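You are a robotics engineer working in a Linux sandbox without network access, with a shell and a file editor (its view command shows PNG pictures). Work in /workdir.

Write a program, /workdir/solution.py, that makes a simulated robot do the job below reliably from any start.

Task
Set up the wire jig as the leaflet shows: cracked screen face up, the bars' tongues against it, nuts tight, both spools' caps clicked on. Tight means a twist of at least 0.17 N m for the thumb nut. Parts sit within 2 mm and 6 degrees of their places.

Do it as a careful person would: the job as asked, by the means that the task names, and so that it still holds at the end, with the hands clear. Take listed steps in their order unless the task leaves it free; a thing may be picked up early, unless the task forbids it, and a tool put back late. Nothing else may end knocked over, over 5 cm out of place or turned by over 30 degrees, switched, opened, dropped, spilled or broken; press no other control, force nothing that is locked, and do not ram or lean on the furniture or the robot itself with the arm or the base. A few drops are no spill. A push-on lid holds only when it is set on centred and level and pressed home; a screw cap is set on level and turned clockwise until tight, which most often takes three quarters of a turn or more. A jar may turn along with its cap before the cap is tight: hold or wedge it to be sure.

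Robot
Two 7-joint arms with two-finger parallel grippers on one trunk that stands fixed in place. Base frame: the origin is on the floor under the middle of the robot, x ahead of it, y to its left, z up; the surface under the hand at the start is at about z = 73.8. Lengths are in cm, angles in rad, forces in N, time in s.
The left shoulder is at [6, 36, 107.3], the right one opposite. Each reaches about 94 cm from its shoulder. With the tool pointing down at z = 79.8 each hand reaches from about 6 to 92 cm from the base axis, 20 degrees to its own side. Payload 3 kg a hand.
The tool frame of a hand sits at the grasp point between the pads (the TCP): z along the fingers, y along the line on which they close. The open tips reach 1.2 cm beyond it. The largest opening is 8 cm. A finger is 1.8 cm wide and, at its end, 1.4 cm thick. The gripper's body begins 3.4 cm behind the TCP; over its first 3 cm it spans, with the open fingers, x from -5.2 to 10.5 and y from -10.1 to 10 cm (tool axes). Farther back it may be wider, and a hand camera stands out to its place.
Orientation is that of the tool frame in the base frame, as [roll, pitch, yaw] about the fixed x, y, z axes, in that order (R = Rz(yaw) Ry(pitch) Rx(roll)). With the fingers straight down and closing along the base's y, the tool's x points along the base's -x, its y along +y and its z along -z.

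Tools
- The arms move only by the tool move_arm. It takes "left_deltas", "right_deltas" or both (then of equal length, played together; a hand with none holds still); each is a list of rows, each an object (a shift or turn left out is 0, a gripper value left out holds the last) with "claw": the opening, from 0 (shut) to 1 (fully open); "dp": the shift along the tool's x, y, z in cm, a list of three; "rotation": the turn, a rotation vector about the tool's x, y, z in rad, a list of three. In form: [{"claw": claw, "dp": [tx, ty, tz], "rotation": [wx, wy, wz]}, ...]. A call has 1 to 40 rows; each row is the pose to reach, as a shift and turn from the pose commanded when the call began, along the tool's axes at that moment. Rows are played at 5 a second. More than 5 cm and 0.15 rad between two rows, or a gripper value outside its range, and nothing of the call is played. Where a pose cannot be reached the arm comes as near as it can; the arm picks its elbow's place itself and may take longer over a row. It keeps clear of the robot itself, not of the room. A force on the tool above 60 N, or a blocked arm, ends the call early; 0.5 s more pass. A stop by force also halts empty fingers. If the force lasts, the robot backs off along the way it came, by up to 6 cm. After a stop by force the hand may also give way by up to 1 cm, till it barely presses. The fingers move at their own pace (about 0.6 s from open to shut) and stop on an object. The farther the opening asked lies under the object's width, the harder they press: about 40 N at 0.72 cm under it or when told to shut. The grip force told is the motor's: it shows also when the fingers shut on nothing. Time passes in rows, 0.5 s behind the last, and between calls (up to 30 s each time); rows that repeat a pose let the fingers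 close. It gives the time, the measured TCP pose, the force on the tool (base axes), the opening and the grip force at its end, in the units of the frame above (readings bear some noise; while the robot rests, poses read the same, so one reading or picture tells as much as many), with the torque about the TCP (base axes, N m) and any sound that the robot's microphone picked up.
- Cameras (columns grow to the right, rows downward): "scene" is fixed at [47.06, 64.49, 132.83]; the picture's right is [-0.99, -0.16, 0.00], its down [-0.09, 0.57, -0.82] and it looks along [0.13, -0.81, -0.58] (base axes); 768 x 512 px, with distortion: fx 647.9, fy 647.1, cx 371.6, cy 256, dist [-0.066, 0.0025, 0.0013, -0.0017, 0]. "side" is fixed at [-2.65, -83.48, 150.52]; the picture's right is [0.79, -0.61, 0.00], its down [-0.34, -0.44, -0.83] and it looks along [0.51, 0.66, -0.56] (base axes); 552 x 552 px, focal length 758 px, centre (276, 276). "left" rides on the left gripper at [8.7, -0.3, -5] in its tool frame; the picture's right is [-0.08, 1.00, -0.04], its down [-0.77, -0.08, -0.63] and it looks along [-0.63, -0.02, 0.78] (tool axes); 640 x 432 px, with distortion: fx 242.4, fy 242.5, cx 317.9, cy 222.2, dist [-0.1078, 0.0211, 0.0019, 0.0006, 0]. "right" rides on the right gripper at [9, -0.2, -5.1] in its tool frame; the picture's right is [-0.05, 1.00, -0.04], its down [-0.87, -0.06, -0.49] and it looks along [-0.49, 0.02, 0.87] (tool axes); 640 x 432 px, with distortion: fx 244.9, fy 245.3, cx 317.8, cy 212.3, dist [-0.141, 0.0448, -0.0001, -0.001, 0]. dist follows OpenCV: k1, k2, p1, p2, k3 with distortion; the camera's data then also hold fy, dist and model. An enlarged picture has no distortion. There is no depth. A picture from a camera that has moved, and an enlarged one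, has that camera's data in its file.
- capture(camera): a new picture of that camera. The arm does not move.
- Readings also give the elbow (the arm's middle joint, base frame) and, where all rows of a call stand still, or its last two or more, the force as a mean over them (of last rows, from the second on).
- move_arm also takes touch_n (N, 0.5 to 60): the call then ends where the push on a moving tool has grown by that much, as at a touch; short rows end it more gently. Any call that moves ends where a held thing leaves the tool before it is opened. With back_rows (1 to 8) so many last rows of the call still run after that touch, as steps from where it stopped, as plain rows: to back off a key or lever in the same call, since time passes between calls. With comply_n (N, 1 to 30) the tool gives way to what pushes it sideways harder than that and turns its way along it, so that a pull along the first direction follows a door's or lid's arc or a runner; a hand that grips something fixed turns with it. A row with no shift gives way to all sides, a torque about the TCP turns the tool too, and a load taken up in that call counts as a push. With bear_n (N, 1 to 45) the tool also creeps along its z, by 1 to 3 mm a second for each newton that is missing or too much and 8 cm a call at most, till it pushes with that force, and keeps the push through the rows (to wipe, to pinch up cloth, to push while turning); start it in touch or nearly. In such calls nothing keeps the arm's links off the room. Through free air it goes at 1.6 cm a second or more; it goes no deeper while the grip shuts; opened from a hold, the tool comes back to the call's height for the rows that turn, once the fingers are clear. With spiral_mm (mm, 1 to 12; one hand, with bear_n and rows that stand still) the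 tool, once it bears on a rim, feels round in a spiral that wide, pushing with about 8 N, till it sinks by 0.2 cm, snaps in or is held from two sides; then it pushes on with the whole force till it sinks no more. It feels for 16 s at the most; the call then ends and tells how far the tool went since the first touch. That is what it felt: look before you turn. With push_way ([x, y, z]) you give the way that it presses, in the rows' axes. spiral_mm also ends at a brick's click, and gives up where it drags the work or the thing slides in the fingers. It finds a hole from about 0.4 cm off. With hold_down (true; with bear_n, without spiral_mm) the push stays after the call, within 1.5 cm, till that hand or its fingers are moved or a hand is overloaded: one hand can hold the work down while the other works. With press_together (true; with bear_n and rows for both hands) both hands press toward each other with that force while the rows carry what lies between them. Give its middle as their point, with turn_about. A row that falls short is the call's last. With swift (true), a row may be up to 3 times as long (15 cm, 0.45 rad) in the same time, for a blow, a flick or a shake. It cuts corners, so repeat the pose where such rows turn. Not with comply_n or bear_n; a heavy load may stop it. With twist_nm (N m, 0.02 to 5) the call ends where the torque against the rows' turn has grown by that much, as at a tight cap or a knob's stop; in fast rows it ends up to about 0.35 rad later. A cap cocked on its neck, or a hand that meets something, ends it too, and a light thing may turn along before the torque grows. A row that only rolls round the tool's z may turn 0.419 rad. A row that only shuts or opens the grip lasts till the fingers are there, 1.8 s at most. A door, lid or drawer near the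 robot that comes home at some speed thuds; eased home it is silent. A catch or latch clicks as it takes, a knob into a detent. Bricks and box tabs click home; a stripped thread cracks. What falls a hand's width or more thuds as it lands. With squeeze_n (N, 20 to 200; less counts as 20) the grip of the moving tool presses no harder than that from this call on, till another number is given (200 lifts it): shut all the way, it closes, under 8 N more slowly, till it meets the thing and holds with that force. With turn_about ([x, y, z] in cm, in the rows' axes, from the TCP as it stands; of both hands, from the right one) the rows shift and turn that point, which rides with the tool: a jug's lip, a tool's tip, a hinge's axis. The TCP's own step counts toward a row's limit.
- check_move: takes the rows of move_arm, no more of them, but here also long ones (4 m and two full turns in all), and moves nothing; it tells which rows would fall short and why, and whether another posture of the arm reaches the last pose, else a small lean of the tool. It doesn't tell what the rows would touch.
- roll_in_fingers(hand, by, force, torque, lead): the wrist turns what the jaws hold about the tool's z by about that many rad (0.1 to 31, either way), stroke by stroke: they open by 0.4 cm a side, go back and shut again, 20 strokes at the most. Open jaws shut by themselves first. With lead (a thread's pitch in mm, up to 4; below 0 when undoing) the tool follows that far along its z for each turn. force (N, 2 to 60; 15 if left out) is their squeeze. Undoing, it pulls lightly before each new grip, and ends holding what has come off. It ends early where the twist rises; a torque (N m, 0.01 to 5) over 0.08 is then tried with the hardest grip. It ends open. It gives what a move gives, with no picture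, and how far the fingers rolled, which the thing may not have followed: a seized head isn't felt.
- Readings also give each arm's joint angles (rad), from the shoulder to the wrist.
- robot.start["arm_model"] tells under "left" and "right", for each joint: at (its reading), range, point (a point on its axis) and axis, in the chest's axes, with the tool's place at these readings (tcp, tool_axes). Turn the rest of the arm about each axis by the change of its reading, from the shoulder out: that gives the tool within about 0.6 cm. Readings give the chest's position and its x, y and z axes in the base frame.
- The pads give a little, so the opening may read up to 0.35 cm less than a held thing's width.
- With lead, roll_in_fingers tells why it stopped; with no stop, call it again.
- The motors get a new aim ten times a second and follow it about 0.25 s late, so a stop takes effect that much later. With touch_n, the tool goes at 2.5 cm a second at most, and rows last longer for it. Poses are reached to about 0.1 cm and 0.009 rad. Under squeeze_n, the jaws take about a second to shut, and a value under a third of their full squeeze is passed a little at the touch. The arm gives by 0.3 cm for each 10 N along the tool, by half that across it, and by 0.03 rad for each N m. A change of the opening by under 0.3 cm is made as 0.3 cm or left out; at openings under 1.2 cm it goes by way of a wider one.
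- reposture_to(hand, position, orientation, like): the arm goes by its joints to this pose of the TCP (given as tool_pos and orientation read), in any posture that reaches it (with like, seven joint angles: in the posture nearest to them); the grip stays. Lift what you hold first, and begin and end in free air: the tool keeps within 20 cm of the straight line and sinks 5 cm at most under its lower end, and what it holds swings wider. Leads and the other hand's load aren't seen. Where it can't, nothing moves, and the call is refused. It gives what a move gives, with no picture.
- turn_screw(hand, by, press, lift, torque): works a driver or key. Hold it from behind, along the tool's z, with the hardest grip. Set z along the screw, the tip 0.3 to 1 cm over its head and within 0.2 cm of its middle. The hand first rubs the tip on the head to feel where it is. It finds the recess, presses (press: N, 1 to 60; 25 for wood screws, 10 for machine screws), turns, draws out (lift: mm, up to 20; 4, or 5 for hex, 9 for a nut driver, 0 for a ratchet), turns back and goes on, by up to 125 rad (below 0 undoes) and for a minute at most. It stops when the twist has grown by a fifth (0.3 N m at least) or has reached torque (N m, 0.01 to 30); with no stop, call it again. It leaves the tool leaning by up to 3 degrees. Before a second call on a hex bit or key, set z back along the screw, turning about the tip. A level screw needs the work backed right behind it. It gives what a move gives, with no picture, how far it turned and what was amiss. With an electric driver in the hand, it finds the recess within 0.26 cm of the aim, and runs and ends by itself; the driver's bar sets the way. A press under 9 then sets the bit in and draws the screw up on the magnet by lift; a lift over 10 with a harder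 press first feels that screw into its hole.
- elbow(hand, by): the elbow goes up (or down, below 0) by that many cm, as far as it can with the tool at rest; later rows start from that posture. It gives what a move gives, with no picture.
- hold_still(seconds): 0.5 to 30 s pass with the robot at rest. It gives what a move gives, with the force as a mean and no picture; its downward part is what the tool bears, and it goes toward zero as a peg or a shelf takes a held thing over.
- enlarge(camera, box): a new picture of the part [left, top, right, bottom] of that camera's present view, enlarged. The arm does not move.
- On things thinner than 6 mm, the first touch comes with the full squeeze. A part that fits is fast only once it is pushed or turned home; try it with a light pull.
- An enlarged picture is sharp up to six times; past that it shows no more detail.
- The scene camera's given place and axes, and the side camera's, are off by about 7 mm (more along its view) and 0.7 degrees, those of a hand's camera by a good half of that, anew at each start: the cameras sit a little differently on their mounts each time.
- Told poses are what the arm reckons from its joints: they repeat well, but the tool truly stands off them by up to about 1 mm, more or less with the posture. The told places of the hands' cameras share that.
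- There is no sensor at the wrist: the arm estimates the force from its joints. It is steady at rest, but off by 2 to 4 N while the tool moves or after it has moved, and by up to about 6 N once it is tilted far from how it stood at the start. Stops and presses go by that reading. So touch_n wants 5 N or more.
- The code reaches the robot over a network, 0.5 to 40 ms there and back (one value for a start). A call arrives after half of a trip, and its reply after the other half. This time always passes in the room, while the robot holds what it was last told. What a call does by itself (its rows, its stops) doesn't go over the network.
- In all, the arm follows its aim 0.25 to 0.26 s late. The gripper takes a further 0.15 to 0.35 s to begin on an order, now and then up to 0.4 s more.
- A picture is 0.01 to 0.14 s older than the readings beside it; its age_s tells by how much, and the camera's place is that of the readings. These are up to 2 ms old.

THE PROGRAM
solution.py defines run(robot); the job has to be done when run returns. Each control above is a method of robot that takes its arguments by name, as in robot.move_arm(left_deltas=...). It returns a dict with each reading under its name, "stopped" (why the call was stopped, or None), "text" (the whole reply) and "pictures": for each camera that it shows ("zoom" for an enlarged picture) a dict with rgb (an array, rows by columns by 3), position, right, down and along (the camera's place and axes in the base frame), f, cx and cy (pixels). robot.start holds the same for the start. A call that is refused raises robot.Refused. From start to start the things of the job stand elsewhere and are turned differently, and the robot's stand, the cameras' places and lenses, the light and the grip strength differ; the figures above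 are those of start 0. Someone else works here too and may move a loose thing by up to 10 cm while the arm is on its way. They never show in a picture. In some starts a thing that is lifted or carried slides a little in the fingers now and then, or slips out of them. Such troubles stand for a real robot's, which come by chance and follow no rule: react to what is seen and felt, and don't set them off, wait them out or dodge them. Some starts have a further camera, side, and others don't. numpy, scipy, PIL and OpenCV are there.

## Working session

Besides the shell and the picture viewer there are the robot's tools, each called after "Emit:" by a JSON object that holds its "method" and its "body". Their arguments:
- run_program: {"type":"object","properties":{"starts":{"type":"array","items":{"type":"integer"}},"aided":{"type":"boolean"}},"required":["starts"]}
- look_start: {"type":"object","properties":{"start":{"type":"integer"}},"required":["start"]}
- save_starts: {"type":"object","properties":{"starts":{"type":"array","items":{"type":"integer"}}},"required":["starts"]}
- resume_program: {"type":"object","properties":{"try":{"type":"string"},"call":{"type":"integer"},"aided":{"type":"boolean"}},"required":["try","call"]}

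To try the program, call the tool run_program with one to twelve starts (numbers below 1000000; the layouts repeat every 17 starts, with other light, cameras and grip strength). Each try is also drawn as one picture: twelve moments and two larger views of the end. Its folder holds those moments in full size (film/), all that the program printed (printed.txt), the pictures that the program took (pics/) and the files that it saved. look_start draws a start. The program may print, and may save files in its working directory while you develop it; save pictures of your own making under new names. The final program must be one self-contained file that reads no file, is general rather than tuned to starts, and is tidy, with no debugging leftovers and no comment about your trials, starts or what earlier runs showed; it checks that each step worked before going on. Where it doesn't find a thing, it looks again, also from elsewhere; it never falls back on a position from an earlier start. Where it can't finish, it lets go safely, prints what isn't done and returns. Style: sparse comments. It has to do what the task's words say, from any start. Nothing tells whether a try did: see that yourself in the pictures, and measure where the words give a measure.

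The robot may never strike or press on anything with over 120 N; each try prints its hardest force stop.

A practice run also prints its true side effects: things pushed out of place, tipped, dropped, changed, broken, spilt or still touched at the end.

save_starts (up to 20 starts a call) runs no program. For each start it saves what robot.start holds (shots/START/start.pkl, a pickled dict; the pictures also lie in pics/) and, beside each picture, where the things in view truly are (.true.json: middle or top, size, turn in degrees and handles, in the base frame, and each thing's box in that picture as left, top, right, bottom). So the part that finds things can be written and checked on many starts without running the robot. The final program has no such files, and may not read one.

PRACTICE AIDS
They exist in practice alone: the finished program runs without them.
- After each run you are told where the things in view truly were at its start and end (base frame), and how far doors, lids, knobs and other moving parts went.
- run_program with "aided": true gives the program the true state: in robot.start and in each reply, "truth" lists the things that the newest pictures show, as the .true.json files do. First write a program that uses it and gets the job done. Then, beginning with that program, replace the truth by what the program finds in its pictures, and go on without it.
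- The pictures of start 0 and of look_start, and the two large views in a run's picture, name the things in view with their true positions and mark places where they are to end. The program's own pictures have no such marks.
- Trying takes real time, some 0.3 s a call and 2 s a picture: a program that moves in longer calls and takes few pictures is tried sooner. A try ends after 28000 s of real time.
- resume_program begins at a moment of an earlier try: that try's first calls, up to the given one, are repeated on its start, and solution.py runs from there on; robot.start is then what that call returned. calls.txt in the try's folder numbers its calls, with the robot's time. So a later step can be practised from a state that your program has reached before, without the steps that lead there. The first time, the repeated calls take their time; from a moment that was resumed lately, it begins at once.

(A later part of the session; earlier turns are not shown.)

```bash
cd /workdir && cat src/g_job.py
```

```text
# ---------------------------------------------------------------- the job

TABLE_HEIGHT = 74.0
VIEWS = ((135, 0, 24), (45, -20, 38), (45, 5, 15), (-45, -20, 20), (-135, 10, 26))
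MAX_DRAW = 4.0
STROKE, NUT_SQUEEZE, NUT_STOP, NUT_TIGHT = 270 * DEG, 50, 0.28, 0.21
CAP_FORCE = 48


class Job:
    def __init__(self, robot):
        readings = dict(robot.start)
        self.arms = [Arm(robot, readings, hand) for hand in ("left", "right")]
        self.viewpoints = cycle([(0, 0), (4, 5), (-4, -4), (-3, 11)])
        self.arm, self.bench, self.planner, self.held = self.arms[0], None, None, None

    # ---- getting about

    def use(self, arm):
        for other in self.arms:
            if other is not arm:
                other.park()
        self.arm = arm

    def travel(self, arm, goal, gap=None):
        self.use(arm)
        if not self.held:
            arm.straighten()
        arm.move(*self.planner.way(arm, goal), gap=gap)

    def hover(self, seat):
        plan = self.planner.to_touch(seat)
        self.travel(plan.arm, shifted(plan.target, 2 * UP), seat.kind.width + 2)
        return plan.arm

    # ---- finding the plate

    def seek_plate(self, arm, height):
        for x, y in ((58, 5), (58, 22), (58, -10), (48, 10), (66, 14)):
            arm.move(arm.within_reach(pose([x, arm.side * y, 108], tool_axes(0, 0.25))), gap=FULL_GAP)
            area = flat([x + 12, arm.side * y, height], -np.pi / 2)
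            plate = find_plate(arm.look(patch(area, 35, 25)), SOLIDS["plate"], area, 1.2)
            if plate is not None:
                return flat([*plate[:2, 3], height], yaw_of(plate))
        raise Trouble("the jig plate is not to be seen")

    def sight_plate(self, arm):
        """Shots of the plate from several sides, its pose in each, and its height by touch."""
        self.use(arm)
        plate = self.seek_plate(arm, TABLE_HEIGHT + MAT_THICK + PLATE_THICK)
        middle, shots, places = plate[:3, 3], [], []
        for roll, pitch, distance in VIEWS:
            axes = tool_axes(arm.easy_yaw(middle) + arm.side * roll * DEG, pitch * DEG)
            view = pose(middle - axes @ (distance * unit(np.array([-0.35, 0, 1])) + arm.mount[:3, 3]), axes)
            above = pose([*view[:2, 3], max(view[2, 3], arm.aim[2, 3])], axes)
            arm.play(arm.path([arm.within_reach(T) for T in (above, view)]), FULL_GAP)
            shot = arm.look(patch(plate, 12.5, 9))
            place = find_plate(shot, SOLIDS["plate"], plate, 1.2)
            if place is not None:
                shots.append(shot)
                places.append(place)
        if len(shots) < 3:
            raise Trouble("the jig plate was seen too seldom")
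        plate = calibrate(shots, places, middle[2])[1]
        spot = arm.within_reach(pose(apply(plate, [-5 * arm.side, -6, 0]), tool_axes(yaw_of(plate) + np.pi / 2)), 0.5)
        arm.move(shifted(spot, 9 * UP), shifted(spot, 3.5 * UP), gap=0)
        if arm.feel(shifted(spot, -1.5 * UP), 6) < 0.2:
            raise Trouble("the jig plate was not felt")
        height = arm.tool[2, 3] - TIP
        arm.move(shifted(spot, 9 * UP))
        return shots, places, height

    def get_bearings(self):
        """Calibrates both hand cameras on the plate."""
        sightings = [persist(lambda: self.sight_plate(arm), lambda: arm.rise(100), 3) for arm in self.arms]
        scale, plates = np.mean([calibrate(*sighting)[2] for sighting in sightings]), []
        for arm, (shots, places, height) in zip(self.arms, sightings):
            arm.camera_error, plate, _ = calibrate(shots, places, height, scale)
            arm.white = white_of(shots, places)
            plates.append(plate)
            arm.offset = (plates[0] - plate)[:3, 3].clip(-0.25, 0.25)
            arm.aim = shifted(arm.aim, arm.offset)
        self.bench = Bench(plates[0], scale)
        self.planner = Planner(self.bench, self.arms)

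    def overlook(self, arm, x, y):
        axes = tool_axes(yaw_of(self.bench.mat) + np.pi / 2, 0.26)
        view = pose(apply(self.bench.mat, [x, y, 36]) - axes @ arm.mount[:3, 3], axes)
        self.travel(arm, arm.within_reach(view), FULL_GAP)

    def refind_plate(self):
        bench = self.bench
        for x, y in ((0, -12), (-8, -20), (8, -6)):
            self.overlook(self.arm, x, y)
            shot = self.arm.look(patch(bench.plate, 23, 19))
            plate = find_plate(shot, bench.solids["plate"], bench.plate, 0.1, bench.things(*bench.loose)[1:])
            if plate is not None:
                bench.plate = levelled(plate)
            with suppress(Trouble):
                return bench.locate_plate(self.arm.look(patch(bench.plate, 13, 10)))
        raise Trouble("the jig plate is not to be seen")

    # ---- finding the parts

    def survey(self):
        """Finds the loose parts; each survey looks from somewhat other places than the last."""
        bench, views = self.bench, []
        dx, dy = next(self.viewpoints)
        first, second = sorted(self.arms, key=lambda arm: arm is not self.arm)
        for arm, x in ((first, -22 * first.side), (first, 0), (second, -22 * second.side)):
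            self.overlook(arm, x + dx, dy - 16)
            for y in (-15, 3):
                area = bench.mat @ pose([x, y, 0])
                views.append((arm.look(patch(area, 17, 12)), area, (16, 11)))
        bench.scan(views)
        for part in [part for part in bench.loose if part.score < SURE]:
            if len(bench.loose_ones(part.kind)) < bench.wanted(part.kind):
                self.inspect(part)

    def inspect(self, part):
        """Looks for a doubtful part from nearer by, and forgets it if it is not there."""
        plan = self.planner.to_view(part)
        if plan.cost < 12:
            self.travel(plan.arm, plan.target, FULL_GAP)
        if plan.cost >= 12 or not self.view_part(part, 4):
            self.bench.loose.remove(part)

    def view_part(self, part, doubt):
        seen = self.bench.examine(self.arm.look(self.bench.corners(part.kind, part.pose, doubt)), part, doubt)
        part.pose, part.score = seen.pose, seen.score
        return seen.score >= SURE

    def view_seat(self, seat):
        """Renews the plate's pose, and that of the held part in the hand, from one picture."""
        bench, held, in_view = self.bench, self.held, []
        points = bench.corners(seat.kind, bench.place_of(seat), max(1, 4 - seat.kind.radius))
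        if held:
            points = np.vstack([points, bench.corners(held.kind, self.arm.tool @ held.pose, 0.8)])
        shot = self.arm.look(points)
        if held:
            in_view = [bench.measure_held(shot, held)]
            held.pose = inv(shot.tool) @ in_view[0].pose
        bench.locate_plate(shot, in_view)
        return shot

    def sits(self, seat, proud):
        """Looks, from two sides if need be, whether the part is in place; one that is askew counts as loose again."""
        bench = self.bench
        part = bench.measure_seated(self.view_seat(seat), seat)
        if not bench.is_seated(part, seat):
            self.planner.failed.append((self.arm, self.planner.to_touch(seat).target))
            self.hover(seat)
            part = bench.measure_seated(self.view_seat(seat), seat)
        seat.filled = bench.is_seated(part, seat)
        seat.done &= seat.filled
        if seat.filled or part.score >= SURE:
            bench.loose = [p for p in bench.loose if not bench.same(p, part)] + [part] * (not seat.filled)
        return seat.filled and (part.pose - bench.place_of(seat))[2, 3] < proud + 0.16

    def look_over(self):
        """Checks the seat in hand and the parts that nothing holds in place."""
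        bench = self.bench
        for seat in bench.to_do()[:1] + [seat for seat in bench.seats if seat.done]:
            if not (seat.done and bench.is_held_down(seat)):
                self.hover(seat)
                self.sits(seat, seat.kind.proud)

    # ---- handling

    def approach(self, plan):
        """Goes over the part and tells whether it lies as the plan expects."""
        part, expected = plan.part, plan.part.pose
        self.travel(plan.arm, shifted(expected @ plan.grip.pose, 3.5 * UP), plan.grip.width + 3)
        if slope_of(expected) < TUMBLED and not self.view_part(part, 1.8):
            self.planner.failed.append((plan.arm, expected @ plan.grip.pose))
            self.inspect(part)
            return False
        return norm((part.pose - expected)[:3, 3]) < 0.4 and norm(rotvec(inv(expected) @ part.pose)) < 0.15

    def pick(self, plan):
        arm, part, grip = plan.arm, plan.part, plan.grip
        if part.kind.proud and any(self.bench.is_seated(part, seat) for seat in self.bench.seats):
            raise Trouble(f"the {part.kind.name} that was taken for loose sits on a post")
        goal = part.pose @ grip.pose
        self.planner.failed.append((arm, goal))
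        arm.straddle(goal, grip.width + FINGER_ROOM)
        arm.set_gap(0, squeeze_n=part.kind.squeeze)
        if not -0.45 - grip.play < arm.gap - grip.width < 0.25:
            raise Trouble(f"the {part.kind.name} is not between the fingers")
        self.planner.failed.pop()
        self.held = Part(part.kind, inv(arm.tool) @ part.pose)
        self.held.pose[1, 3] = inv(grip.pose)[1, 3]
        self.bench.loose.remove(part)

    def let_go(self):
        self.arm.set_gap(self.arm.gap + FINGER_ROOM)
        self.held = None
        self.arm.rise(self.arm.aim[2, 3] + 3.5)

    def lay_down(self, target):
        arm, goal = self.arm, target @ inv(self.held.pose)
        self.travel(arm, shifted(goal, 2 * UP))
        arm.feel(shifted(goal, -0.2 * UP), 6, 0.3)
        part = Part(self.held.kind, target)
        self.let_go()
        self.bench.loose.append(part)
        if slope_of(target) > 10 * DEG:
            self.inspect(part)
        return part

    def fetch(self, seat):
        """Picks up a part for the seat, first setting it upright or in a handier place if need be."""
        bench, planner, laid = self.bench, self.planner, None
        for _ in range(10):
            parts = bench.loose_ones(seat.kind)
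            parts = [part for part in parts if part is laid or part.middle[2] > bench.level] or parts
            if not parts:
                raise Trouble(f"no loose {seat.kind.name} is to be seen")
            direct = cheapest(planner.to_seat(part, seat) for part in parts)
            detour = cheapest(planner.by_way_of_mat(part, seat) for part in parts if direct.cost > 4)
            plan = direct if direct.cost < detour.cost + 2 else detour
            if plan.cost == np.inf:
                break
            if self.approach(plan):
                self.pick(plan)
                if plan is direct:
                    return plan.target
                laid = self.lay_down(plan.target)
            elif plan.part not in bench.loose:
                raise Trouble(f"the {seat.kind.name} is no longer where it lay")
        raise Trouble(f"no {seat.kind.name} can be gripped")

    def insert(self, seat, target):
        """Lines the held part up over its seat, lowers it until it rests there and lets go."""
        arm, bench, kind = self.arm, self.bench, seat.kind
        in_plate = inv(bench.plate) @ target

        def tool_at(height, back=0.0):
            return bench.plate @ in_plate @ pose([-back, 0, height]) @ inv(self.held.pose)

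        def height():
            return arm.miss(tool_at(0))[2]

        self.travel(arm, tool_at(seat.lead_in + 1))
        self.view_seat(seat)
        for back in np.array([0.1, 0.15, 0.2]) * (kind is BAR):
            arm.move(tool_at(seat.lead_in + 0.4), step=1.5)
            self.view_seat(seat)
            arm.move(tool_at(seat.lead_in + 0.2))
            if kind is not SCREEN and arm.feel(tool_at(seat.lead_in - 0.6), 6) > 0.25:
                arm.spiral()
            if kind.proud + 0.1 < height() < seat.lead_in - 0.3 or kind is SCREEN:
                arm.feel(tool_at(0.75 * kind.proud - 0.3, back), 8, via=[tool_at(height() - 0.1, back)])
            if height() < min(kind.proud + 0.4, 1.0):
                if kind in (SCREEN, BAR):
                    self.bed_in(bench.plate @ in_plate, tool_at(0), 0.1 * (kind is BAR))
                seat.filled = True
                return self.let_go()
        raise Trouble(f"the {kind.name} does not go down onto its seat")

    def bed_in(self, place, tool, inward):
        """Shakes the part down between its guides and slides it inward."""
        steps = [(0, aside, -0.25) for aside in (0.1, 0.1, -0.1, -0.1, 0)] + [(inward, 0, -0.1)]
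        self.arm.play([shifted(tool, place[:3, :3] @ step) for step in steps])

    def draw_plate_near(self):
        """Slides the plate a little by its near spindle if a stud is at the limit of reach."""
        bench = self.bench
        studs = [pose(bench.place_of(seat)[:3, 3] + 1.6 * UP, DOWN) for seat in bench.seats if seat.kind is BAR]
        slack = min(max(arm.slack(stud) for arm in self.arms) for stud in studs)
        distance = min(3 - slack, MAX_DRAW + (inv(bench.mat) @ bench.plate)[1, 3])
        if slack > 1.5 or distance < 0.5:
            return
        grip = bench.plate @ pose([0, -SPINDLE_Y * bench.scale, 0.8 + TIP], tool_axes(np.pi / 2))
        arm = max(self.arms, key=lambda arm: arm.slack(grip))
        self.travel(arm, shifted(grip, 3 * UP), 2.5)
        arm.straddle(grip, 2.5)
        arm.set_gap(0, squeeze_n=40)
        arm.play(arm.path([shifted(grip, -distance * bench.plate[:3, 1])], 0.3))
        self.let_go()
        self.refind_plate()

    # ---- fastening

    def tighten(self, seat):
        """Runs the nut down in long strokes until it twice holds against a firm twist."""
        bench, arm = self.bench, self.hover(seat)
        nut = bench.measure_seated(self.view_seat(seat), seat).pose
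        facet, opening = NUT.flats * DEG, bench.scale * NUT.width + 0.55
        yaw = wrap(yaw_of(nut), yaw_and_lean(arm.aim)[0], facet)
        lifted = np.r_[nut[:2, 3], bench.place_of(seat)[2, 3] + 0.6 + TIP]
        # Bearing down on the nut keeps the plate from turning along.
        pressed = lifted - 0.3 * UP

        def grip_at(wrist):
            arm.spin(lifted, -facet * round((wrist - arm.wrist) / facet))
            arm.set_gap(0, squeeze_n=NUT_SQUEEZE)

        def holds_firm(turn):
            grip_at(max(0, arm.wrist))
            for step in [turn] + [facet / 6] * 6:
                arm.spin(pressed, step, pace=0.07)
                loaded = arm.twist
                if loaded > NUT_TIGHT:
                    break
            arm.set_gap(opening)
            return loaded - arm.twist > NUT_TIGHT

        arm.straddle(pose(lifted, tool_axes(yaw)), opening)
        for _ in range(18):
            grip_at(STROKE / 2)
            free = arm.spin(pressed, STROKE, twist_nm=NUT_STOP)
            arm.set_gap(opening)
            if not free and holds_firm(facet / 6) and any(holds_firm(facet) for _ in range(3)):
                return arm.rise(lifted[2] + 3.5)
        raise Trouble("the nut does not get tight")

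    def press_home(self, seat):
        """Presses the cap down with shut fingers, giving way sideways, until it clicks."""
        if self.clicked():
            return
        plan = self.planner.to_touch(seat)
        arm = plan.arm
        self.travel(arm, shifted(plan.target, UP), 0)
        arm.set_gap(0)
        rest = arm.force
        arm.feel(shifted(plan.target, -UP), 6)
        for _ in range(20):
            push = arm.force - rest
            if self.clicked() or push[2] > CAP_FORCE or not arm.play([shifted(arm.aim, [*(0.01 * push[:2]), -0.25])]):
                break
        arm.move(shifted(plan.target, 2 * UP), step=1)
        arm.set_gap(CAP.width + 2)
        if not self.clicked():
            raise Trouble("the cap did not click")

    def clicked(self):
        return any(word in arm.sounds for arm in self.arms for word in ("snap", "click"))

    # ---- the steps

    def fit_part(self, seat):
        kind = seat.kind
        if not seat.filled:
            if kind in (BAR, NUT):
                self.draw_plate_near()
            target = self.fetch(seat)
            for arm in self.arms:
                arm.sounds = ""
            self.insert(seat, target)
            if not self.sits(seat, kind.proud):
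                raise Trouble(f"the {kind.name} does not sit right")
        if kind.proud:
            (self.tighten if kind is NUT else self.press_home)(seat)
            if not self.sits(seat, 0):
                raise Trouble(f"the {kind.name} is not fully down")
        seat.done = True

    def advance(self):
        for seat in self.bench.to_do()[:1]:
            self.fit_part(seat)
        if not self.bench.to_do():
            self.look_over()

    def free_hand(self):
        """Gets the working hand clear, laying down what it still holds."""
        arm = self.arm
        arm.call("hold_still", seconds=1)
        if not (self.held and arm.grips_something):
            return self.let_go()
        arm.rise(self.bench.mat[2, 3] + STUFF_HEIGHT + 3)
        self.lay_down(self.planner.to_put_away(arm, self.held))

    def take_stock(self):
        self.free_hand()
        self.refind_plate()
        self.survey()
        self.look_over()

    def work(self):
        self.get_bearings()
        persist(self.survey, self.free_hand, 3)
        for _ in range(2 * len(self.bench.seats)):
            if self.bench.to_do():
                persist(self.advance, self.take_stock, 8)

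    def withdraw(self):
        with suppress(Trouble):
            if self.arm.grips_something:
                self.free_hand()
        for arm in self.arms:
            with suppress(Trouble):
                arm.park()

    def undone(self):
        return [seat.label for seat in (self.bench.to_do() if self.bench else seats_in_order(1))]


def persist(step, recover, attempts):
    for attempt in range(attempts):
        try:
            if attempt:
                recover()
            return step()
        except Trouble as trouble:
            print(f"Trouble: {trouble}")
    raise Trouble("no attempts are left")


def run(robot):
    job = Job(robot)
    with suppress(Trouble):
        job.work()
    job.withdraw()
    print("Not done: " + ", ".join(job.undone()) if job.undone() else "The wire jig is set up.")
```

```bash
cd /workdir && cat src/a_geom.py src/b_models.py
```

```text
"""Sets up the wire jig: screen, four bars, four nuts, two spools, two caps.

Lengths are in cm. A pose is a 4 x 4 matrix. Things are located by fitting the
edges of simple solid models to enlarged pictures of the hand cameras.
"""
from collections import namedtuple
from contextlib import suppress
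from itertools import cycle

import cv2
import numpy as np
from scipy.ndimage import gaussian_filter1d
from scipy.spatial.transform import Rotation

UP = np.array([0.0, 0.0, 1.0])
DOWN = np.diag([-1.0, 1.0, -1.0])
DEG = np.pi / 180
norm = np.linalg.norm
inv = np.linalg.inv


# ---------------------------------------------------------------- geometry

def rot(vector):
    return cv2.Rodrigues(np.array(vector, float))[0]


def rotvec(matrix):
    return Rotation.from_matrix(matrix[:3, :3]).as_rotvec()


def pose(position=(0, 0, 0), axes=np.eye(3)):
    T = np.eye(4)
    T[:3, :3], T[:3, 3] = axes, position
    return T


def flat(position, yaw=0.0):
    return pose(position, rot([0, 0, yaw]))


def shifted(T, shift):
    return pose(shift) @ T


def nudged(T, change):
    return pose(T[:3, 3] + change[:3], rot(change[3:6]) @ T[:3, :3])


def apply(T, points):
    return np.asarray(points, float) @ T[:3, :3].T + T[:3, 3]


def unit(v):
    return v / np.maximum(norm(v, axis=-1, keepdims=True), 1e-9)


def wrap(angle, around=0.0, period=2 * np.pi):
    return around + (angle - around + period / 2) % period - period / 2


def levelled(T):
    return flat(T[:3, 3], yaw_of(T))


def yaw_of(T):
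    return np.arctan2(T[1, 0], T[0, 0])


def slope_of(T):
    return np.arccos(np.clip(T[2, 2], -1, 1))


def swing(a, b):
    """The shortest rotation vector that takes direction a to b."""
    axis = np.cross(a, b)
    return unit(axis) * np.arctan2(norm(axis), np.dot(a, b))


def tool_axes(yaw, pitch=0.0):
    """Fingers down, turned by yaw and pitched about the line on which they close."""
    return rot([0, 0, yaw]) @ DOWN @ rot([0, pitch, 0])


def yaw_and_lean(T):
    lean = swing(-UP, T[:3, 2])
    return yaw_of(rot(-lean) @ T[:3, :3] @ DOWN), lean


class Prism:
    """An upright convex solid. tone names how it stands out; None only hides."""

    halo = 0.04

    def __init__(self, outline, low, high, tone=None, creases=False):
        outline = np.asarray(outline, float)
        n = len(outline)
        self.face, self.tone, self.creases, self.solid = outline, tone, creases, high > low
        self.corners = np.vstack([np.c_[outline, np.full(n, z)] for z in (low, high)])
        run = np.roll(outline, -1, 0) - outline
        sides = unit(np.c_[run[:, 1], -run[:, 0], np.zeros(n)])
        self.normals = np.vstack([sides, -UP, UP])
        self.offsets = np.r_[(sides[:, :2] * outline).sum(1), -low, high]

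    def scaled(self, scale, shift=0.0):
        corners = self.corners * scale + shift
        return Prism(corners[:len(corners) // 2, :2], corners[0, 2], corners[-1, 2], self.tone, self.creases)

    def distance(self, points):
        return (points @ self.normals.T - self.offsets).max(1).min()

    def edges(self, eye):
        """Rows of (corner, corner, is on the outline) for the edges that face the eye."""
        facing = self.normals @ eye > self.offsets
        side, bottom, top = facing[:-2], facing[-2], facing[-1]
        n = len(side)
        i = np.arange(n)
        j = (i + 1) % n
        if not self.solid:
            groups = [(i, j, i < n, 1)]
        else:
            groups = [(i + n, j + n, side != top, 1), (i, j, side != bottom, 1),
                      (i, i + n, side != np.roll(side, 1), 1),
                      (i + n, j + n, side & top & self.creases, 0), (i, j, side & bottom & self.creases, 0)]
        return np.vstack([np.c_[a[m], b[m], np.full(m.sum(), rim)] for a, b, m, rim in groups])

    def hides(self, points, eye, margin):
        start = points @ self.normals.T - self.offsets
        start[:, :-2] -= margin
        start[:, -2:] += 1e-3
        rate = (eye - points) @ self.normals.T
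        t = -start / np.where(np.abs(rate) < 1e-9, 1e-9, rate)
        enters = np.where(rate < 0, t, 0).max(1).clip(0)
        return enters < np.where(rate >= 0, t, 1).min(1)


def lattice(xs, ys, zs):
    return np.array(np.meshgrid(xs, ys, zs)).reshape(3, -1).T


def box(x, y, half_x, half_y):
    return [x, y] + np.array([[-1, -1], [1, -1], [1, 1], [-1, 1]]) * [half_x, half_y]


def divided(outline, pieces):
    return np.hstack(np.linspace(outline, np.roll(outline, -1, 0), pieces, endpoint=False)).reshape(-1, 2)


def patch(T, half_x, half_y):
    return apply(T, np.c_[box(0, 0, half_x, half_y), np.zeros(4)])


def disc(x, y, radius, sides=32):
    a = np.arange(sides) * 2 * np.pi / sides
    return np.c_[x + radius * np.cos(a), y + radius * np.sin(a)]


def rounded(half_x, half_y, radius):
    arc = np.linspace(np.pi, 1.5 * np.pi, 6)
    return np.vstack([c + radius * np.c_[np.cos(arc + k * np.pi / 2), np.sin(arc + k * np.pi / 2)]
                      for k, c in enumerate(box(0, 0, half_x - radius, half_y - radius))])


# ---------------------------------------------------------------- the things
# Sizes are nominal; the common scale of the kit is measured at each start.
# The plate's frame lies on its top face, x to the robot's right, y away from it.

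STUD_X, STUD_Y, SPINDLE_Y = 8.932, 2.232, 6.013
PLATE_HALF, PLATE_THICK, MAT_THICK = (11.38, 8.28), 1.38, 0.56
PAD_HALF, PAD_TOP, COLLAR_TOP, STUD_TOP, SPINDLE_TOP = (5.728, 2.234), 0.37, 0.29, 2.5, 2.56
CAP_SEAT = 1.56
MAT_MIDDLE, MAT_HALF = (0.0, -6.1), (30.0, 15.5)
RISER_Y, RISER_HALF, RISER_HEIGHT = -15.3, (4.3, 2.1), 0.72
BAR_TAIL, BAR_STEP, BAR_TIP, BAR_HALF = 1.725, 1.525, 2.845, 0.67


def plate_solids():
    solids = [Prism(divided(box(0, 0, PLATE_HALF[0] - 0.02, PLATE_HALF[1] - 0.02), 4), 0, 0, "any"),
              Prism(box(0, 0, *PLATE_HALF), -PLATE_THICK, -0.01),
              Prism(box(0, 0, *PAD_HALF), 0, PAD_TOP, "red", True)]
    for b in (-1, 1):
        solids += [Prism(disc(0, b * SPINDLE_Y, 0.87), 0, COLLAR_TOP, "dark"),
                   Prism(disc(0, b * SPINDLE_Y, 0.366, 16), COLLAR_TOP, SPINDLE_TOP - 0.1, "any")]
        for a in (-1, 1):
            solids += [Prism(box(a * 4.66, b * 2.959, 0.465, 0.089), 0, 0.505, "dark"),
                       Prism(disc(a * STUD_X, b * STUD_Y, 0.281, 16), 0, STUD_TOP - 0.1, "any")]
            solids += [Prism(box(a * 9.709, b * STUD_Y + rib, 0.751, 0.09), 0, 0.215, "dark")
                       for rib in (-0.825, 0.825)]
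    return solids


def bore(radius, *heights, tone="dark"):
    return [Prism(disc(0, 0, radius, 20), z, z, tone) for z in heights]


SOLIDS = {
    "plate": plate_solids(),
    "mat": [Prism(box(*MAT_MIDDLE, *MAT_HALF), -MAT_THICK, 0), Prism(box(0, 0, 99, 99), -9, -MAT_THICK),
            Prism(box(0, RISER_Y, *RISER_HALF), 0, RISER_HEIGHT)],
    "screen": [Prism(rounded(6.016, 2.816, 0.59), 0.26, 0.26, "any"),
               Prism(rounded(6.016, 2.816, 0.59), 0, 0.25),
               Prism(box(0, 0, 4.424, 2.457), 0.26, 0.26, "dark"),
               Prism(box(-5.172, 0, 0.066, 0.578), 0.26, 0.26, "dark")],
    "bar": [Prism(box((BAR_STEP - BAR_TAIL) / 2, 0, (BAR_STEP + BAR_TAIL) / 2, BAR_HALF), 0, 0.95, "blue", True),
            Prism(box((BAR_TIP + BAR_STEP) / 2, 0, (BAR_TIP - BAR_STEP) / 2, BAR_HALF), 0, 0.51, "blue", True),
            *bore(0.355, 0, 0.95)],
    "nut": [Prism(disc(0, 0, 1.218, 24)[1::2], 0.385, 1.36, "brass", True),
            Prism(disc(0, 0, 0.56, 20), 0, 0.385, "any", True),
            *bore(0.319, 0, 1.36)],
    "spool": [Prism(disc(0, 0, 2.04), 1.07, 1.26, "any", True),
              Prism(disc(0, 0, 2.04), 0, 0.19, "any"),
              Prism(disc(0, 0, 1.85), 0.19, 1.07),
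              *bore(0.408, 0, 1.26, tone="any")],
    "cap": [Prism(disc(0, 0, 0.776), 0, 1.353, "red", True),
            Prism(disc(0, 0, 0.57), 1.353, 1.55),
            Prism(disc(0, 0, 0.583), 1.553, 1.553, "any"),
            *bore(0.39, 0)],
}

RED, BRASS, BLUE = (-35, 28), (29, 72), (185, 255)

# waist: height at which it is gripped; bite: how far the fingertips go below that; flats: turn between grips;
# symmetry: turn that looks alike; proud: how high it may stand over its seat before it is fastened.
Kind = namedtuple("Kind", "name hues width height radius waist bite flats symmetry squeeze proud")
SCREEN = Kind("screen", None, 5.63, 0.26, 6.5, 0.13, 0.25, 180, 360, 20, 0.0)
BAR = Kind("bar", BLUE, 1.34, 0.95, 2.9, 0.475, 0.115, 180, 360, 40, 0.0)
NUT = Kind("nut", BRASS, 2.353, 1.36, 1.22, 0.85, 0.4, 30, 30, 30, 0.8)
SPOOL = Kind("spool", BRASS, 4.08, 1.26, 2.04, 0.63, 0.48, 15, 15, 30, 0.0)
CAP = Kind("cap", RED, 1.55, 1.55, 0.78, 0.75, 0.3, 15, 15, 20, 0.17)
KINDS = (SCREEN, BAR, NUT, SPOOL, CAP)
SURE, TUMBLED = 0.6, 35 * DEG


class Part:
    """score is the share of its edges that were seen; below SURE it is only a hint of where to look."""

    def __init__(self, kind, place, score=1.0):
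        self.kind, self.pose, self.score = kind, place, score

    @property
    def middle(self):
        return apply(self.pose, middle_of(self.kind))

    def turned_toward(self, place):
        """The same part, in the one of its poses that look alike which is nearest to the given one."""
        T = self.pose
        if self.kind is SPOOL and T[2, 2] < 0:
            T = T @ pose(SPOOL.height * UP, DOWN)
        T = T if slope_of(T) > 5 * DEG else levelled(T)
        options = [T @ flat((0, 0, 0), turn * DEG) for turn in range(0, 360, self.kind.symmetry)]
        return Part(self.kind, min(options, key=lambda option: norm(option - place)), self.score)


def middle_of(kind):
    return np.array([(BAR_TIP - BAR_TAIL) / 2 * (kind is BAR), 0, kind.height / 2])


def best_of(parts):
    return max(parts, key=lambda part: part.score)


class Seat:
    """Where a part belongs, in the plate's frame; lead_in is the post's length above it."""

    def __init__(self, kind, label, position, yaw, top, scale):
        self.kind, self.label = kind, f"{label} {kind.name}"
        self.pose = flat(scale * np.array(position), yaw)
        self.lead_in = scale * (top - position[2])
        self.filled = self.done = False


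def seats_in_order(scale):
    studs = [(f"{row} {end}", a * STUD_X, b * STUD_Y) for end, a in (("left", -1), ("right", 1))
             for row, b in (("far", 1), ("near", -1))]
    spindles = [("far", SPINDLE_Y), ("near", -SPINDLE_Y)]
    seats = [(SCREEN, "cracked", (0, 0, PAD_TOP), 0, 0.6)]
    seats += [(BAR, label, (x, y, 0), np.pi * (x > 0), STUD_TOP) for label, x, y in studs]
    seats += [(NUT, label, (x, y, BAR.height), 0, STUD_TOP) for label, x, y in studs]
    seats += [(SPOOL, label, (0, y, COLLAR_TOP), 0, SPINDLE_TOP) for label, y in spindles]
    seats += [(CAP, label, (0, y, CAP_SEAT), 0, SPINDLE_TOP) for label, y in spindles]
    return [Seat(*seat, scale) for seat in seats]
```

```bash
cd /workdir && cat src/c_vision.py src/d_arm.py
```

```text
# ---------------------------------------------------------------- vision

GAMMA = 2.2
TONES = {"red": (1, -0.6, -0.4), "blue": (-0.8, -0.2, 1), "brass": (0.8, 0.2, -1),
         "dark": (-0.33, -0.34, -0.33), "any": (0, 0, 0)}


def hued(rgb, hues, chroma):
    hsv = cv2.cvtColor(rgb / 255, cv2.COLOR_RGB2HSV)
    return ((hsv[..., 0] - hues[0]) % 360 <= hues[1] - hues[0]) & (hsv[..., 1] > chroma)


def camera_pose(picture):
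    axes = np.c_[picture["right"], picture["down"], picture["along"]]
    return pose(picture["position"], rot(rotvec(axes)))


class Shot:
    """An enlarged, undistorted picture from a hand camera."""

    def __init__(self, picture, arm):
        self.rgb = np.asarray(picture["rgb"], np.float32)
        self.f = picture["f"]
        self.centre = np.array([picture["cx"], picture["cy"]]) - 0.5
        self.size = np.array(self.rgb.shape[1::-1])
        self.told = shifted(camera_pose(picture), arm.offset)
        self.camera = self.told @ arm.camera_error
        self.tool = self.told @ inv(arm.mount)
        self.fingers, self.white = finger_solids(arm.gap), arm.white

    def project(self, points):
        return points[..., :2] / np.maximum(points[..., 2:], 0.5) * self.f + self.centre

    def pixels(self, points):
        return self.project(apply(inv(self.camera), points))

    def at_height(self, point, height):
        """The point of that height on the same line of sight."""
        eye = self.camera[:3, 3]
        return eye + (point - eye) * (height - eye[2]) / (point[2] - eye[2])

    def inside(self, pixels, border=4):
        return ((pixels > border) & (pixels < self.size - 1 - border)).all(-1)

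    def colours(self, pixels):
        pixels = pixels.astype(np.float32)
        return cv2.remap(self.rgb, pixels[..., 0], pixels[..., 1], cv2.INTER_LINEAR,
                         borderMode=cv2.BORDER_REPLICATE)


class Edges:
    """Points on a model's visible edges, each paired with the picture's edge near it."""

    def __init__(self, solids, T, shot, reach, blockers=()):
        self.shot = shot
        view = inv(shot.camera) @ T
        self.points, self.normals, tones, owner = self.sample(solids, view, T, blockers)
        self.share = np.minimum(1, 100 / np.bincount(owner)[owner])
        self.reach = max(2.0, reach * shot.f / max(norm(view[:3, 3]), 8))
        self.found, self.weight = shot.project(apply(view, self.points)), np.zeros(len(tones))
        if len(tones):
            self.search(tones)

    def sample(self, solids, view, T, blockers):
        shot, eye, rows = self.shot, inv(view)[:3, 3], [np.zeros((0, 9))]
        spacing = np.clip(0.1 * shot.f / norm(eye), 2, 6)
        for index, solid in enumerate(solids):
            edges, corners = solid.edges(eye), apply(view, solid.corners)
            edges = edges[(corners[edges[:, :2], 2] > 1).all(1)]
            if not solid.tone or not len(edges):
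                continue
            uv = shot.project(corners)
            run = uv[edges[:, 1]] - uv[edges[:, 0]]
            lengths = norm(run, axis=1)
            ends = np.cumsum(lengths)
            along = np.arange(spacing / 2, ends[-1], spacing)
            e = np.searchsorted(ends, along)
            t = ((ends[e] - along) / lengths[e])[:, None]
            points = solid.corners[edges[e, 0]] * t + solid.corners[edges[e, 1]] * (1 - t)
            pixels = shot.project(apply(view, points))
            normals = unit(run[e][:, ::-1] * [1, -1])
            normals *= np.sign(((pixels - uv.mean(0)) * normals).sum(1))[:, None]
            rows.append(np.c_[points, normals, edges[e, 2:] * np.array(TONES[solid.tone]),
                              np.full(len(e), index)][shot.inside(pixels)])
        rows = np.vstack(rows)
        for index, solid in enumerate(solids):
            if solid.solid:
                rows = rows[(rows[:, 8] == index) | ~solid.hides(rows[:, :3], eye, 0.02)]
        for place, others in [(shot.tool, shot.fingers), *blockers]:
            local = inv(place) @ T
            for solid in others:
                if solid.solid:
                    rows = rows[~solid.hides(apply(local, rows[:, :3]), apply(local, eye), solid.halo)]
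        return rows[:, :3], rows[:, 3:5], rows[:, 5:8], rows[:, 8].astype(int)

    def search(self, tones):
        step = max(0.5, self.reach / 30)
        offsets = np.arange(-self.reach - 3, self.reach + 3.01, step)
        line = self.found[:, None] + offsets[:, None] * self.normals[:, None]
        tangent = (self.normals[:, ::-1] * [1, -1])[:, None]
        profile = np.mean([self.shot.colours(line + k * tangent) for k in range(-2, 3)], 0)
        slope = gaussian_filter1d(profile, 1.6, axis=1, order=1)
        contrast = 8 * slope / (gaussian_filter1d(profile, 4, axis=1) + 15)
        strength = np.where(tones.any(1)[:, None], -(contrast * tones[:, None]).sum(2),
                            0.58 * norm(contrast, axis=2) - 0.03)
        nearness = np.exp(-0.5 * (offsets / self.reach) ** 2) * (np.abs(offsets) <= self.reach)
        rows, best = np.arange(len(tones)), (strength * nearness).argmax(1)
        self.weight = np.clip((strength[rows, best] - 0.04) / 0.12, 0, 1)
        steep = norm(gaussian_filter1d(profile ** GAMMA, 1.6, axis=1, order=1), axis=2)
        best = np.where(np.abs(np.arange(len(offsets)) - best[:, None]) <= 3, steep, 0).argmax(1)
        best = best.clip(1, len(offsets) - 2)
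        a, b, c = (steep[rows, best + k] for k in (-1, 0, 1))
        shift = offsets[best] + step * np.clip(0.5 * (a - c) / np.minimum(a - 2 * b + c, -1e-6), -1, 1)
        self.found = self.found + shift[:, None] * self.normals

    def misses(self, view):
        return ((self.shot.project(apply(view, self.points)) - self.found) * self.normals).sum(1)


def solve(edges, views, x, spread):
    """One robust least-squares step for x, which has the given prior spread about zero."""
    def misses(x):
        return np.concatenate([e.misses(view) for e, view in zip(edges, views(x))])

    noise = np.concatenate([np.full(len(e.weight), max(0.7, e.reach / 4)) for e in edges])
    trust = np.concatenate([e.weight * e.share * min(1, 15 / (1 + e.weight @ e.share)) for e in edges]) / noise ** 2
    r = misses(x)
    J = np.array([misses(x + 1e-5 * axis) - r for axis in np.eye(len(x))]).T / 1e-5
    stiffness, step = 1 / np.square(spread), np.zeros(len(x))
    for slack in (4, 3, 2, 1.5, 1.5, 1.5):
        w = trust / (1 + ((r + J @ step) / (slack * noise)) ** 2) ** 2
        step = -np.linalg.solve(J.T @ (J * w[:, None]) + np.diag(stiffness), J.T @ (w * r) + stiffness * x)
    return x + step


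def fit(solids, guess, shot, spread, reaches, blockers=(), axes=np.eye(3)):
    """The pose that lays the model on the picture, and the share of its edges that agree.

    spread is the uncertainty of the guess in shift and turn, along the given axes.
    """
    def moved(x):
        return nudged(guess, np.r_[axes @ x[:3], axes @ x[3:]])

    def narrow_down(reaches):
        x = np.zeros(6)
        for reach in reaches:
            edges = Edges(solids, moved(x), shot, reach, blockers)
            if edges.weight.sum() < 8:
                return guess, 0.0
            x = solve([edges], lambda x: [to_camera @ moved(x)], x, spread)
        agree = np.abs(edges.misses(to_camera @ moved(x))) < edges.reach / 2
        return moved(x), float(np.average(edges.weight * agree, weights=edges.share))

    to_camera = inv(shot.camera)
    return max(narrow_down(reaches), narrow_down(reaches[-3:]), key=lambda result: result[1])


class TopView:
    """A shot redrawn from straight above, on a level plane round the origin of a frame."""

    def __init__(self, shot, frame, half, cell):
        self.frame, self.half, self.cell, self.eye = frame, np.asarray(half, float), cell, shot.camera[:3, 3]
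        x, y = np.meshgrid(*(np.arange(-h, h, cell) for h in self.half))
        self.points = apply(frame, np.dstack([x, y, 0 * x]))
        pixels = shot.pixels(self.points)
        self.seen = shot.inside(pixels, 0)
        self.rgb = cv2.GaussianBlur(shot.colours(pixels), (0, 0), 0.9) / shot.white

    def outlines(self, shapes, angles, threshold):
        """Poses at which the picture's edges follow these flat shapes, the best first."""
        levels = np.log(self.rgb + 15)
        slope = cv2.Sobel(levels, -1, 1, 0) + 1j * cv2.Sobel(levels, -1, 0, 1)
        field = self.seen * (slope ** 2).sum(2) / ((np.abs(slope) ** 2).sum(2) + 0.05)
        half = int(max(norm(shape, axis=1).max() for shape in shapes) / self.cell) + 4
        runs = np.vstack([np.roll(shape, -1, 0) - shape for shape in shapes]) @ [1, 1j]
        marks = [(start + run * t, run) for start, run in zip(np.vstack(shapes) @ [1, 1j], runs)
                 for t in np.arange(0, 1, 0.5 * self.cell / abs(run))]
        scores = []
        for angle in angles:
            spots, ways = np.array(marks).T * np.exp(1j * angle)
            spots = np.round(spots / self.cell) + half * (1 + 1j)
            kernel = np.zeros((2 * half + 1,) * 2, complex)
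            np.add.at(kernel, (spots.imag.astype(int), spots.real.astype(int)), -(ways / abs(ways)) ** 2)
            scores.append(sum(cv2.filter2D(part(field).astype(np.float32), -1, part(kernel) / len(marks))
                              for part in (np.real, np.imag)))
        best = np.max(scores, 0)
        rows, columns = np.nonzero((best == cv2.dilate(best, np.ones((11, 11)))) & (best > threshold))
        order = np.argsort(-best[rows, columns])
        return [self.place(c, r, angles[np.argmax([s[r, c] for s in scores])])
                for r, c in zip(rows[order], columns[order])]

    def blobs(self, hues, known):
        """Poses of the patches of this colour that the known things do not explain, the largest first."""
        mask = self.seen & hued(self.rgb, hues, 0.35)
        for place, solids in known:
            to_local = inv(place)
            for solid in solids:
                mask[mask] = ~solid.hides(apply(to_local, self.points[mask] - 0.3 * (self.eye - self.points[mask])),
                                          apply(to_local, self.eye), 0.1)
        mask = cv2.morphologyEx(mask.astype(np.uint8), cv2.MORPH_OPEN, np.ones((5, 5)))
        contours = cv2.findContours(mask, cv2.RETR_EXTERNAL, cv2.CHAIN_APPROX_NONE)[0]
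        boxes = [cv2.minAreaRect(c) for c in sorted(contours, key=cv2.contourArea, reverse=True)
                 if 0.8 < cv2.contourArea(c) * self.cell ** 2 < 25]
        return [self.place(*middle, angle * DEG + np.pi / 2 * (sides[0] < sides[1])) for middle, sides, angle in boxes]

    def place(self, column, row, angle=0.0):
        return self.frame @ flat(np.r_[np.array([column, row]) * self.cell - self.half, 0], angle)


def find_plate(shot, solids, guess, doubt, blockers=()):
    """The plate's pose, found by its outline round the guess, whose height is known to within doubt."""
    best, best_score = None, 0.45
    for lift in (0, -doubt, doubt):
        top = TopView(shot, shifted(guess, lift * UP), (42, 36), 0.4)
        for spot in top.outlines([solids[0].face], np.arange(-45, 45, 2) * DEG, 0.15)[:3]:
            T, score = fit(solids, spot, shot, (1, 1, doubt, 0.01, 0.01, 0.1), (0.8, 0.8, 0.4, 0.2, 0.1), blockers)
            if score > best_score:
                best, best_score = T, score
            if best_score > 0.7:
                return best
    return best


def calibrate(shots, places, height, known_scale=None):
    """The camera's error, the plate's pose and the kit's scale, from shots of the plate."""
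    guess = flat([*places[0][:2, 3], height], yaw_of(places[0]))

    def unpack(x):
        return nudged(np.eye(4), x[:6]), nudged(guess, np.r_[x[6:9], 0, 0, x[9]]), (known_scale or 1) + x[10]

    def views(x):
        error, plate, scale = unpack(x)
        return [inv(shot.told @ error) @ plate @ np.diag([scale, scale, scale, 1]) for shot in shots]

    edges, x = [Edges(SOLIDS["plate"], place, shot, 0.1) for shot, place in zip(shots, places)], np.zeros(11)
    for reach in (60, 20, 6, 3, 3):
        for e in edges:
            e.reach = reach
        x = solve(edges, views, x, [1, 1, 2, 0.02, 0.02, 0.02, 3, 3, 0.001, 0.1, 1e-5 if known_scale else 0.1])
    return unpack(x)


def white_of(shots, places):
    """The camera's colour cast, from the grey face of the plate."""
    spots = lattice([-4, -2, 2, 4, 6], [-5, 5, 7], [0])
    grey = np.median(np.hstack([s.colours(s.pixels(apply(T, spots))[None]) for s, T in zip(shots, places)])[0], 0)
    return grey / grey.mean()
# ---------------------------------------------------------------- the arms

TIP, FINGER_HALF, FINGER_THICK, FULL_GAP = 1.24, 0.9, 1.4, 8.0
WRIST_BACK, WRIST_ASIDE, ARM_LENGTH = 20.7, 8.8, 71.9
ROLL_RANGE = 2.86
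UPRIGHT = [0.0, -0.5, 0.0, 2.6, 0.0, 1.05, 0.0]


class Trouble(Exception):
    """A step did not go as it should."""


def finger_solids(gap):
    solids = []
    for side in (-1, 1):
        solids += [Prism(box(0, side * (gap + FINGER_THICK) / 2, FINGER_HALF, FINGER_THICK / 2), -0.7, TIP),
                   Prism(box(0, side * (gap / 2 + 1.6), 1.05, 1.0), -3.4, -0.7)]
    return solids


FINGER_POINTS = np.vstack([lattice(np.linspace(-0.6, 0.6, 4), np.linspace(0, FINGER_THICK, 5), [TIP]),
                           lattice(np.linspace(-0.9, 0.9, 5), np.linspace(0, FINGER_THICK, 5), [0.9, 0.2, -0.5]),
                           lattice(np.linspace(-1, 1, 5), [1.0, 1.5, 1.9], [-1.4]),
                           lattice(np.linspace(-1, 1, 5), [1.5, 2.0, 2.5], [-2.3])])
BODY_POINTS = np.vstack([lattice(np.linspace(-2, 2, 7), np.linspace(-10.2, 10.2, 35), [-3.4]),
                         lattice([-3.2, 3.2], np.linspace(-10.4, 10.4, 9), [-7, -10]),
                         lattice(np.linspace(-5.3, -2.6, 5), np.linspace(-1.8, 1.8, 7), [-4.0]),
                         lattice(np.linspace(7.5, 11.5, 7), np.linspace(-2, 2, 7), [-4.3]),
                         lattice([-6, 6], [-6, 6], [-13, -20, -27])])


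def hand_points(gap):
    finger = FINGER_POINTS + [0, gap / 2, 0]
    return np.vstack([finger, finger * [1, -1, 1], BODY_POINTS])


class Arm:
    def __init__(self, robot, readings, hand):
        self.robot, self.readings, self.hand = robot, readings, hand
        self.side = 1 if hand == "left" else -1
        self.shoulder = np.array([6.0, 36.0 * self.side, 0.0]) + readings["chest position"]
        self.offset = np.zeros(3)
        self.lens = robot.start.get("pictures", {}).get(hand) or robot.capture(camera=hand)["pictures"][hand]
        self.mount = inv(self.tool) @ camera_pose(self.lens)
        self.camera_error, self.white = np.eye(4), np.ones(3, np.float32)
        self.aim, self.moved, self.sounds = self.tool, False, ""

    @property
    def tool(self):
        axes = Rotation.from_euler("xyz", self.readings[self.hand + "_orientation"]).as_matrix()
        return pose(self.offset + self.readings[self.hand + "_tool_pos"], axes)

    @property
    def gap(self):
        return self.readings[self.hand + "_finger_gap"]

    @property
    def grips_something(self):
        return self.gap > 0.4 and self.readings[self.hand + "_gripper_force"] > 5

    @property
    def force(self):
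        return np.array(self.readings[self.hand + "_ft_force"])

    @property
    def twist(self):
        return self.readings[self.hand + "_torque"][2]

    @property
    def joints(self):
        return np.array(self.readings[self.hand + "_joint angles"])

    @property
    def wrist(self):
        """The last joint's angle from the middle of its range, counter-clockwise from above."""
        return self.side * (self.joints[6] + np.pi / 4)

    def bearing(self, position):
        x, y = position[:2] - self.shoulder[:2]
        return np.arctan2(y, x)

    def easy_yaw(self, position):
        """The tool's yaw with the last joint in the middle of its range."""
        return self.bearing(position) - self.side * np.pi / 4

    def roll(self, T):
        return wrap(yaw_and_lean(T)[0] - self.easy_yaw(T[:3, 3]))

    def slack(self, T):
        """How much farther the arm could stretch at this pose."""
        v = T[:3, 3] - WRIST_BACK * T[:3, 2] - self.shoulder
        along = v @ T[:3, 2]
        return ARM_LENGTH - np.hypot(along, np.sqrt(v @ v - along ** 2) - WRIST_ASIDE)

    def within_reach(self, T, slack=1.5):
        while self.slack(T) < slack:
            T = shifted(T, 0.5 * unit((self.shoulder - T[:3, 3]) * [1, 1, 0]))
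        return T

    def call(self, control, **arguments):
        try:
            reply = getattr(self.robot, control)(**arguments)
        except self.robot.Refused as refusal:
            raise Trouble(f"{control} was refused: {refusal}") from refusal
        self.readings.update(reply)
        self.moved = control != "hold_still"
        self.sounds += str(reply.get("heard", ""))
        return reply

    def play(self, poses, gap=None, **options):
        """Runs through the poses, one a row; gap is one opening or one for each row."""
        gaps = gap if isinstance(gap, list) else [gap] * len(poses)
        for first in range(0, len(poses), 40):
            rows = []
            for T, opening in zip(poses[first:first + 40], gaps[first:]):
                change = inv(self.aim) @ T
                rows.append({"dp": change[:3, 3].tolist(), "rotation": rotvec(change).tolist()})
                if opening is not None:
                    rows[-1]["claw"] = float(np.clip(opening / FULL_GAP, 0, 1))
            reply = self.call("move_arm", **{self.hand + "_deltas": rows}, **options)
            self.aim = T
            if reply["stopped"] or "out of reach" in reply["text"]:
                self.aim = self.tool
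                return False
        return True

    def path(self, goals, step=4.0, turn=0.14):
        """Rows through the goals that keep the last joint inside its range."""
        position = self.aim[:3, 3]
        yaw, lean = yaw_and_lean(self.aim)
        yaw = wrap(yaw, self.easy_yaw(position) + self.wrist)
        state, poses = np.r_[position, lean, yaw], []
        for goal in goals:
            yaw, lean = yaw_and_lean(goal)
            change = np.r_[goal[:3, 3], lean, wrap(yaw, self.easy_yaw(goal[:3, 3]))] - state
            count = int(max(norm(change[:3]) / step, (norm(change[3:6]) + abs(change[6])) / turn)) + 1
            for _ in range(count):
                state = state + change / count
                poses.append(pose(state[:3], rot(state[3:6]) @ tool_axes(state[6])))
        return poses

    def move(self, *goals, gap=None, step=4.0):
        """A move through free air."""
        if not self.play(self.path(goals, step), gap):
            raise Trouble(f"the {self.hand} arm did not get through ({self.readings['stopped'] or 'out of reach'})")
        miss = self.miss(self.aim)
        self.aim = nudged(self.aim, miss * (0.4 if norm(miss[:3]) < 0.2 else 1))

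    def rise(self, height):
        self.move(self.within_reach(shifted(self.aim, max(0, height - self.aim[2, 3]) * UP), 0.3))

    def park(self):
        goal = pose([40, 48 * self.side, 108], DOWN)
        if norm(self.miss(goal)[:3]) > 3:
            with suppress(Trouble):
                self.rise(102)
            self.move(goal)

    def straighten(self):
        """Brings the elbow back up if it has wandered to the side."""
        if np.abs(self.joints[[0, 2]]).max() > 1.2:
            self.park()
            self.call("reposture_to", hand=self.hand, position=self.readings[self.hand + "_tool_pos"],
                      orientation=self.readings[self.hand + "_orientation"], like=UPRIGHT)
            self.aim = self.tool

    def feel(self, goal, force=8.0, step=0.2, via=()):
        """Goes down to the goal or to a touch; returns how far above the goal the tool stopped."""
        if not self.play(self.path([*via, goal], step), touch_n=force) and norm(self.miss(goal)[:2]) < 0.2:
            self.aim = shifted(goal, self.miss(goal)[2] * UP)
        return self.miss(goal)[2]

    def straddle(self, goal, gap):
        """Lowers the open fingers round a thing; the force reading may stop that once for nothing."""
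        self.move(shifted(goal, 2 * UP), gap=gap)
        if all(self.feel(goal, 8, 0.4) > 0.25 for _ in range(2)):
            raise Trouble("the fingers met something on their way down")

    def spiral(self):
        """Feels round under a light push until the held part sinks onto its post."""
        self.play([self.aim] * 2, bear_n=8, spiral_mm=3, push_way=(-self.aim[2, :3]).tolist())
        self.aim = self.tool

    def spin(self, position, angle, pace=0.4, **options):
        """Rolls the tool there, clockwise as seen from the wrist; returns False if that was stopped."""
        start, turns = pose(position, self.aim[:3, :3]), np.linspace(0, angle, int(abs(angle) / pace) + 2)
        return self.play([start @ flat((0, 0, 0), turn) for turn in turns], **options)

    def set_gap(self, gap, **options):
        self.play([self.aim] * 2, gap, **options)

    def miss(self, goal):
        return np.r_[self.tool[:3, 3] - goal[:3, 3], rotvec(self.tool @ inv(goal))]

    def look(self, points):
        """An enlarged picture that takes in these points, as far as the camera sees them."""
        if self.moved:
            self.call("hold_still", seconds=0.5)
        lens = self.lens
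        size = np.array(np.shape(lens["rgb"])[1::-1])
        local = apply(inv(self.tool @ self.mount @ self.camera_error), points)
        xy = (local[:, :2] / np.maximum(local[:, 2:], 1)).clip(-1.5, 1.5)
        r2 = (xy ** 2).sum(1, keepdims=True).clip(0, 2)
        k1, k2 = lens.get("dist", (0, 0))[:2]
        pixels = (xy * (1 + k1 * r2 + k2 * r2 ** 2) * lens["f"] + [lens["cx"], lens["cy"]]).clip(0, size)
        half = np.maximum(np.ptp(pixels, axis=0), size / 6) / 2
        middle = ((pixels.min(0) + pixels.max(0)) / 2).clip(half, size - half)
        window = [int(round(v)) for v in (*(middle - half), *(middle + half))]
        return Shot(self.robot.enlarge(camera=self.hand, box=window)["pictures"]["zoom"], self)
```

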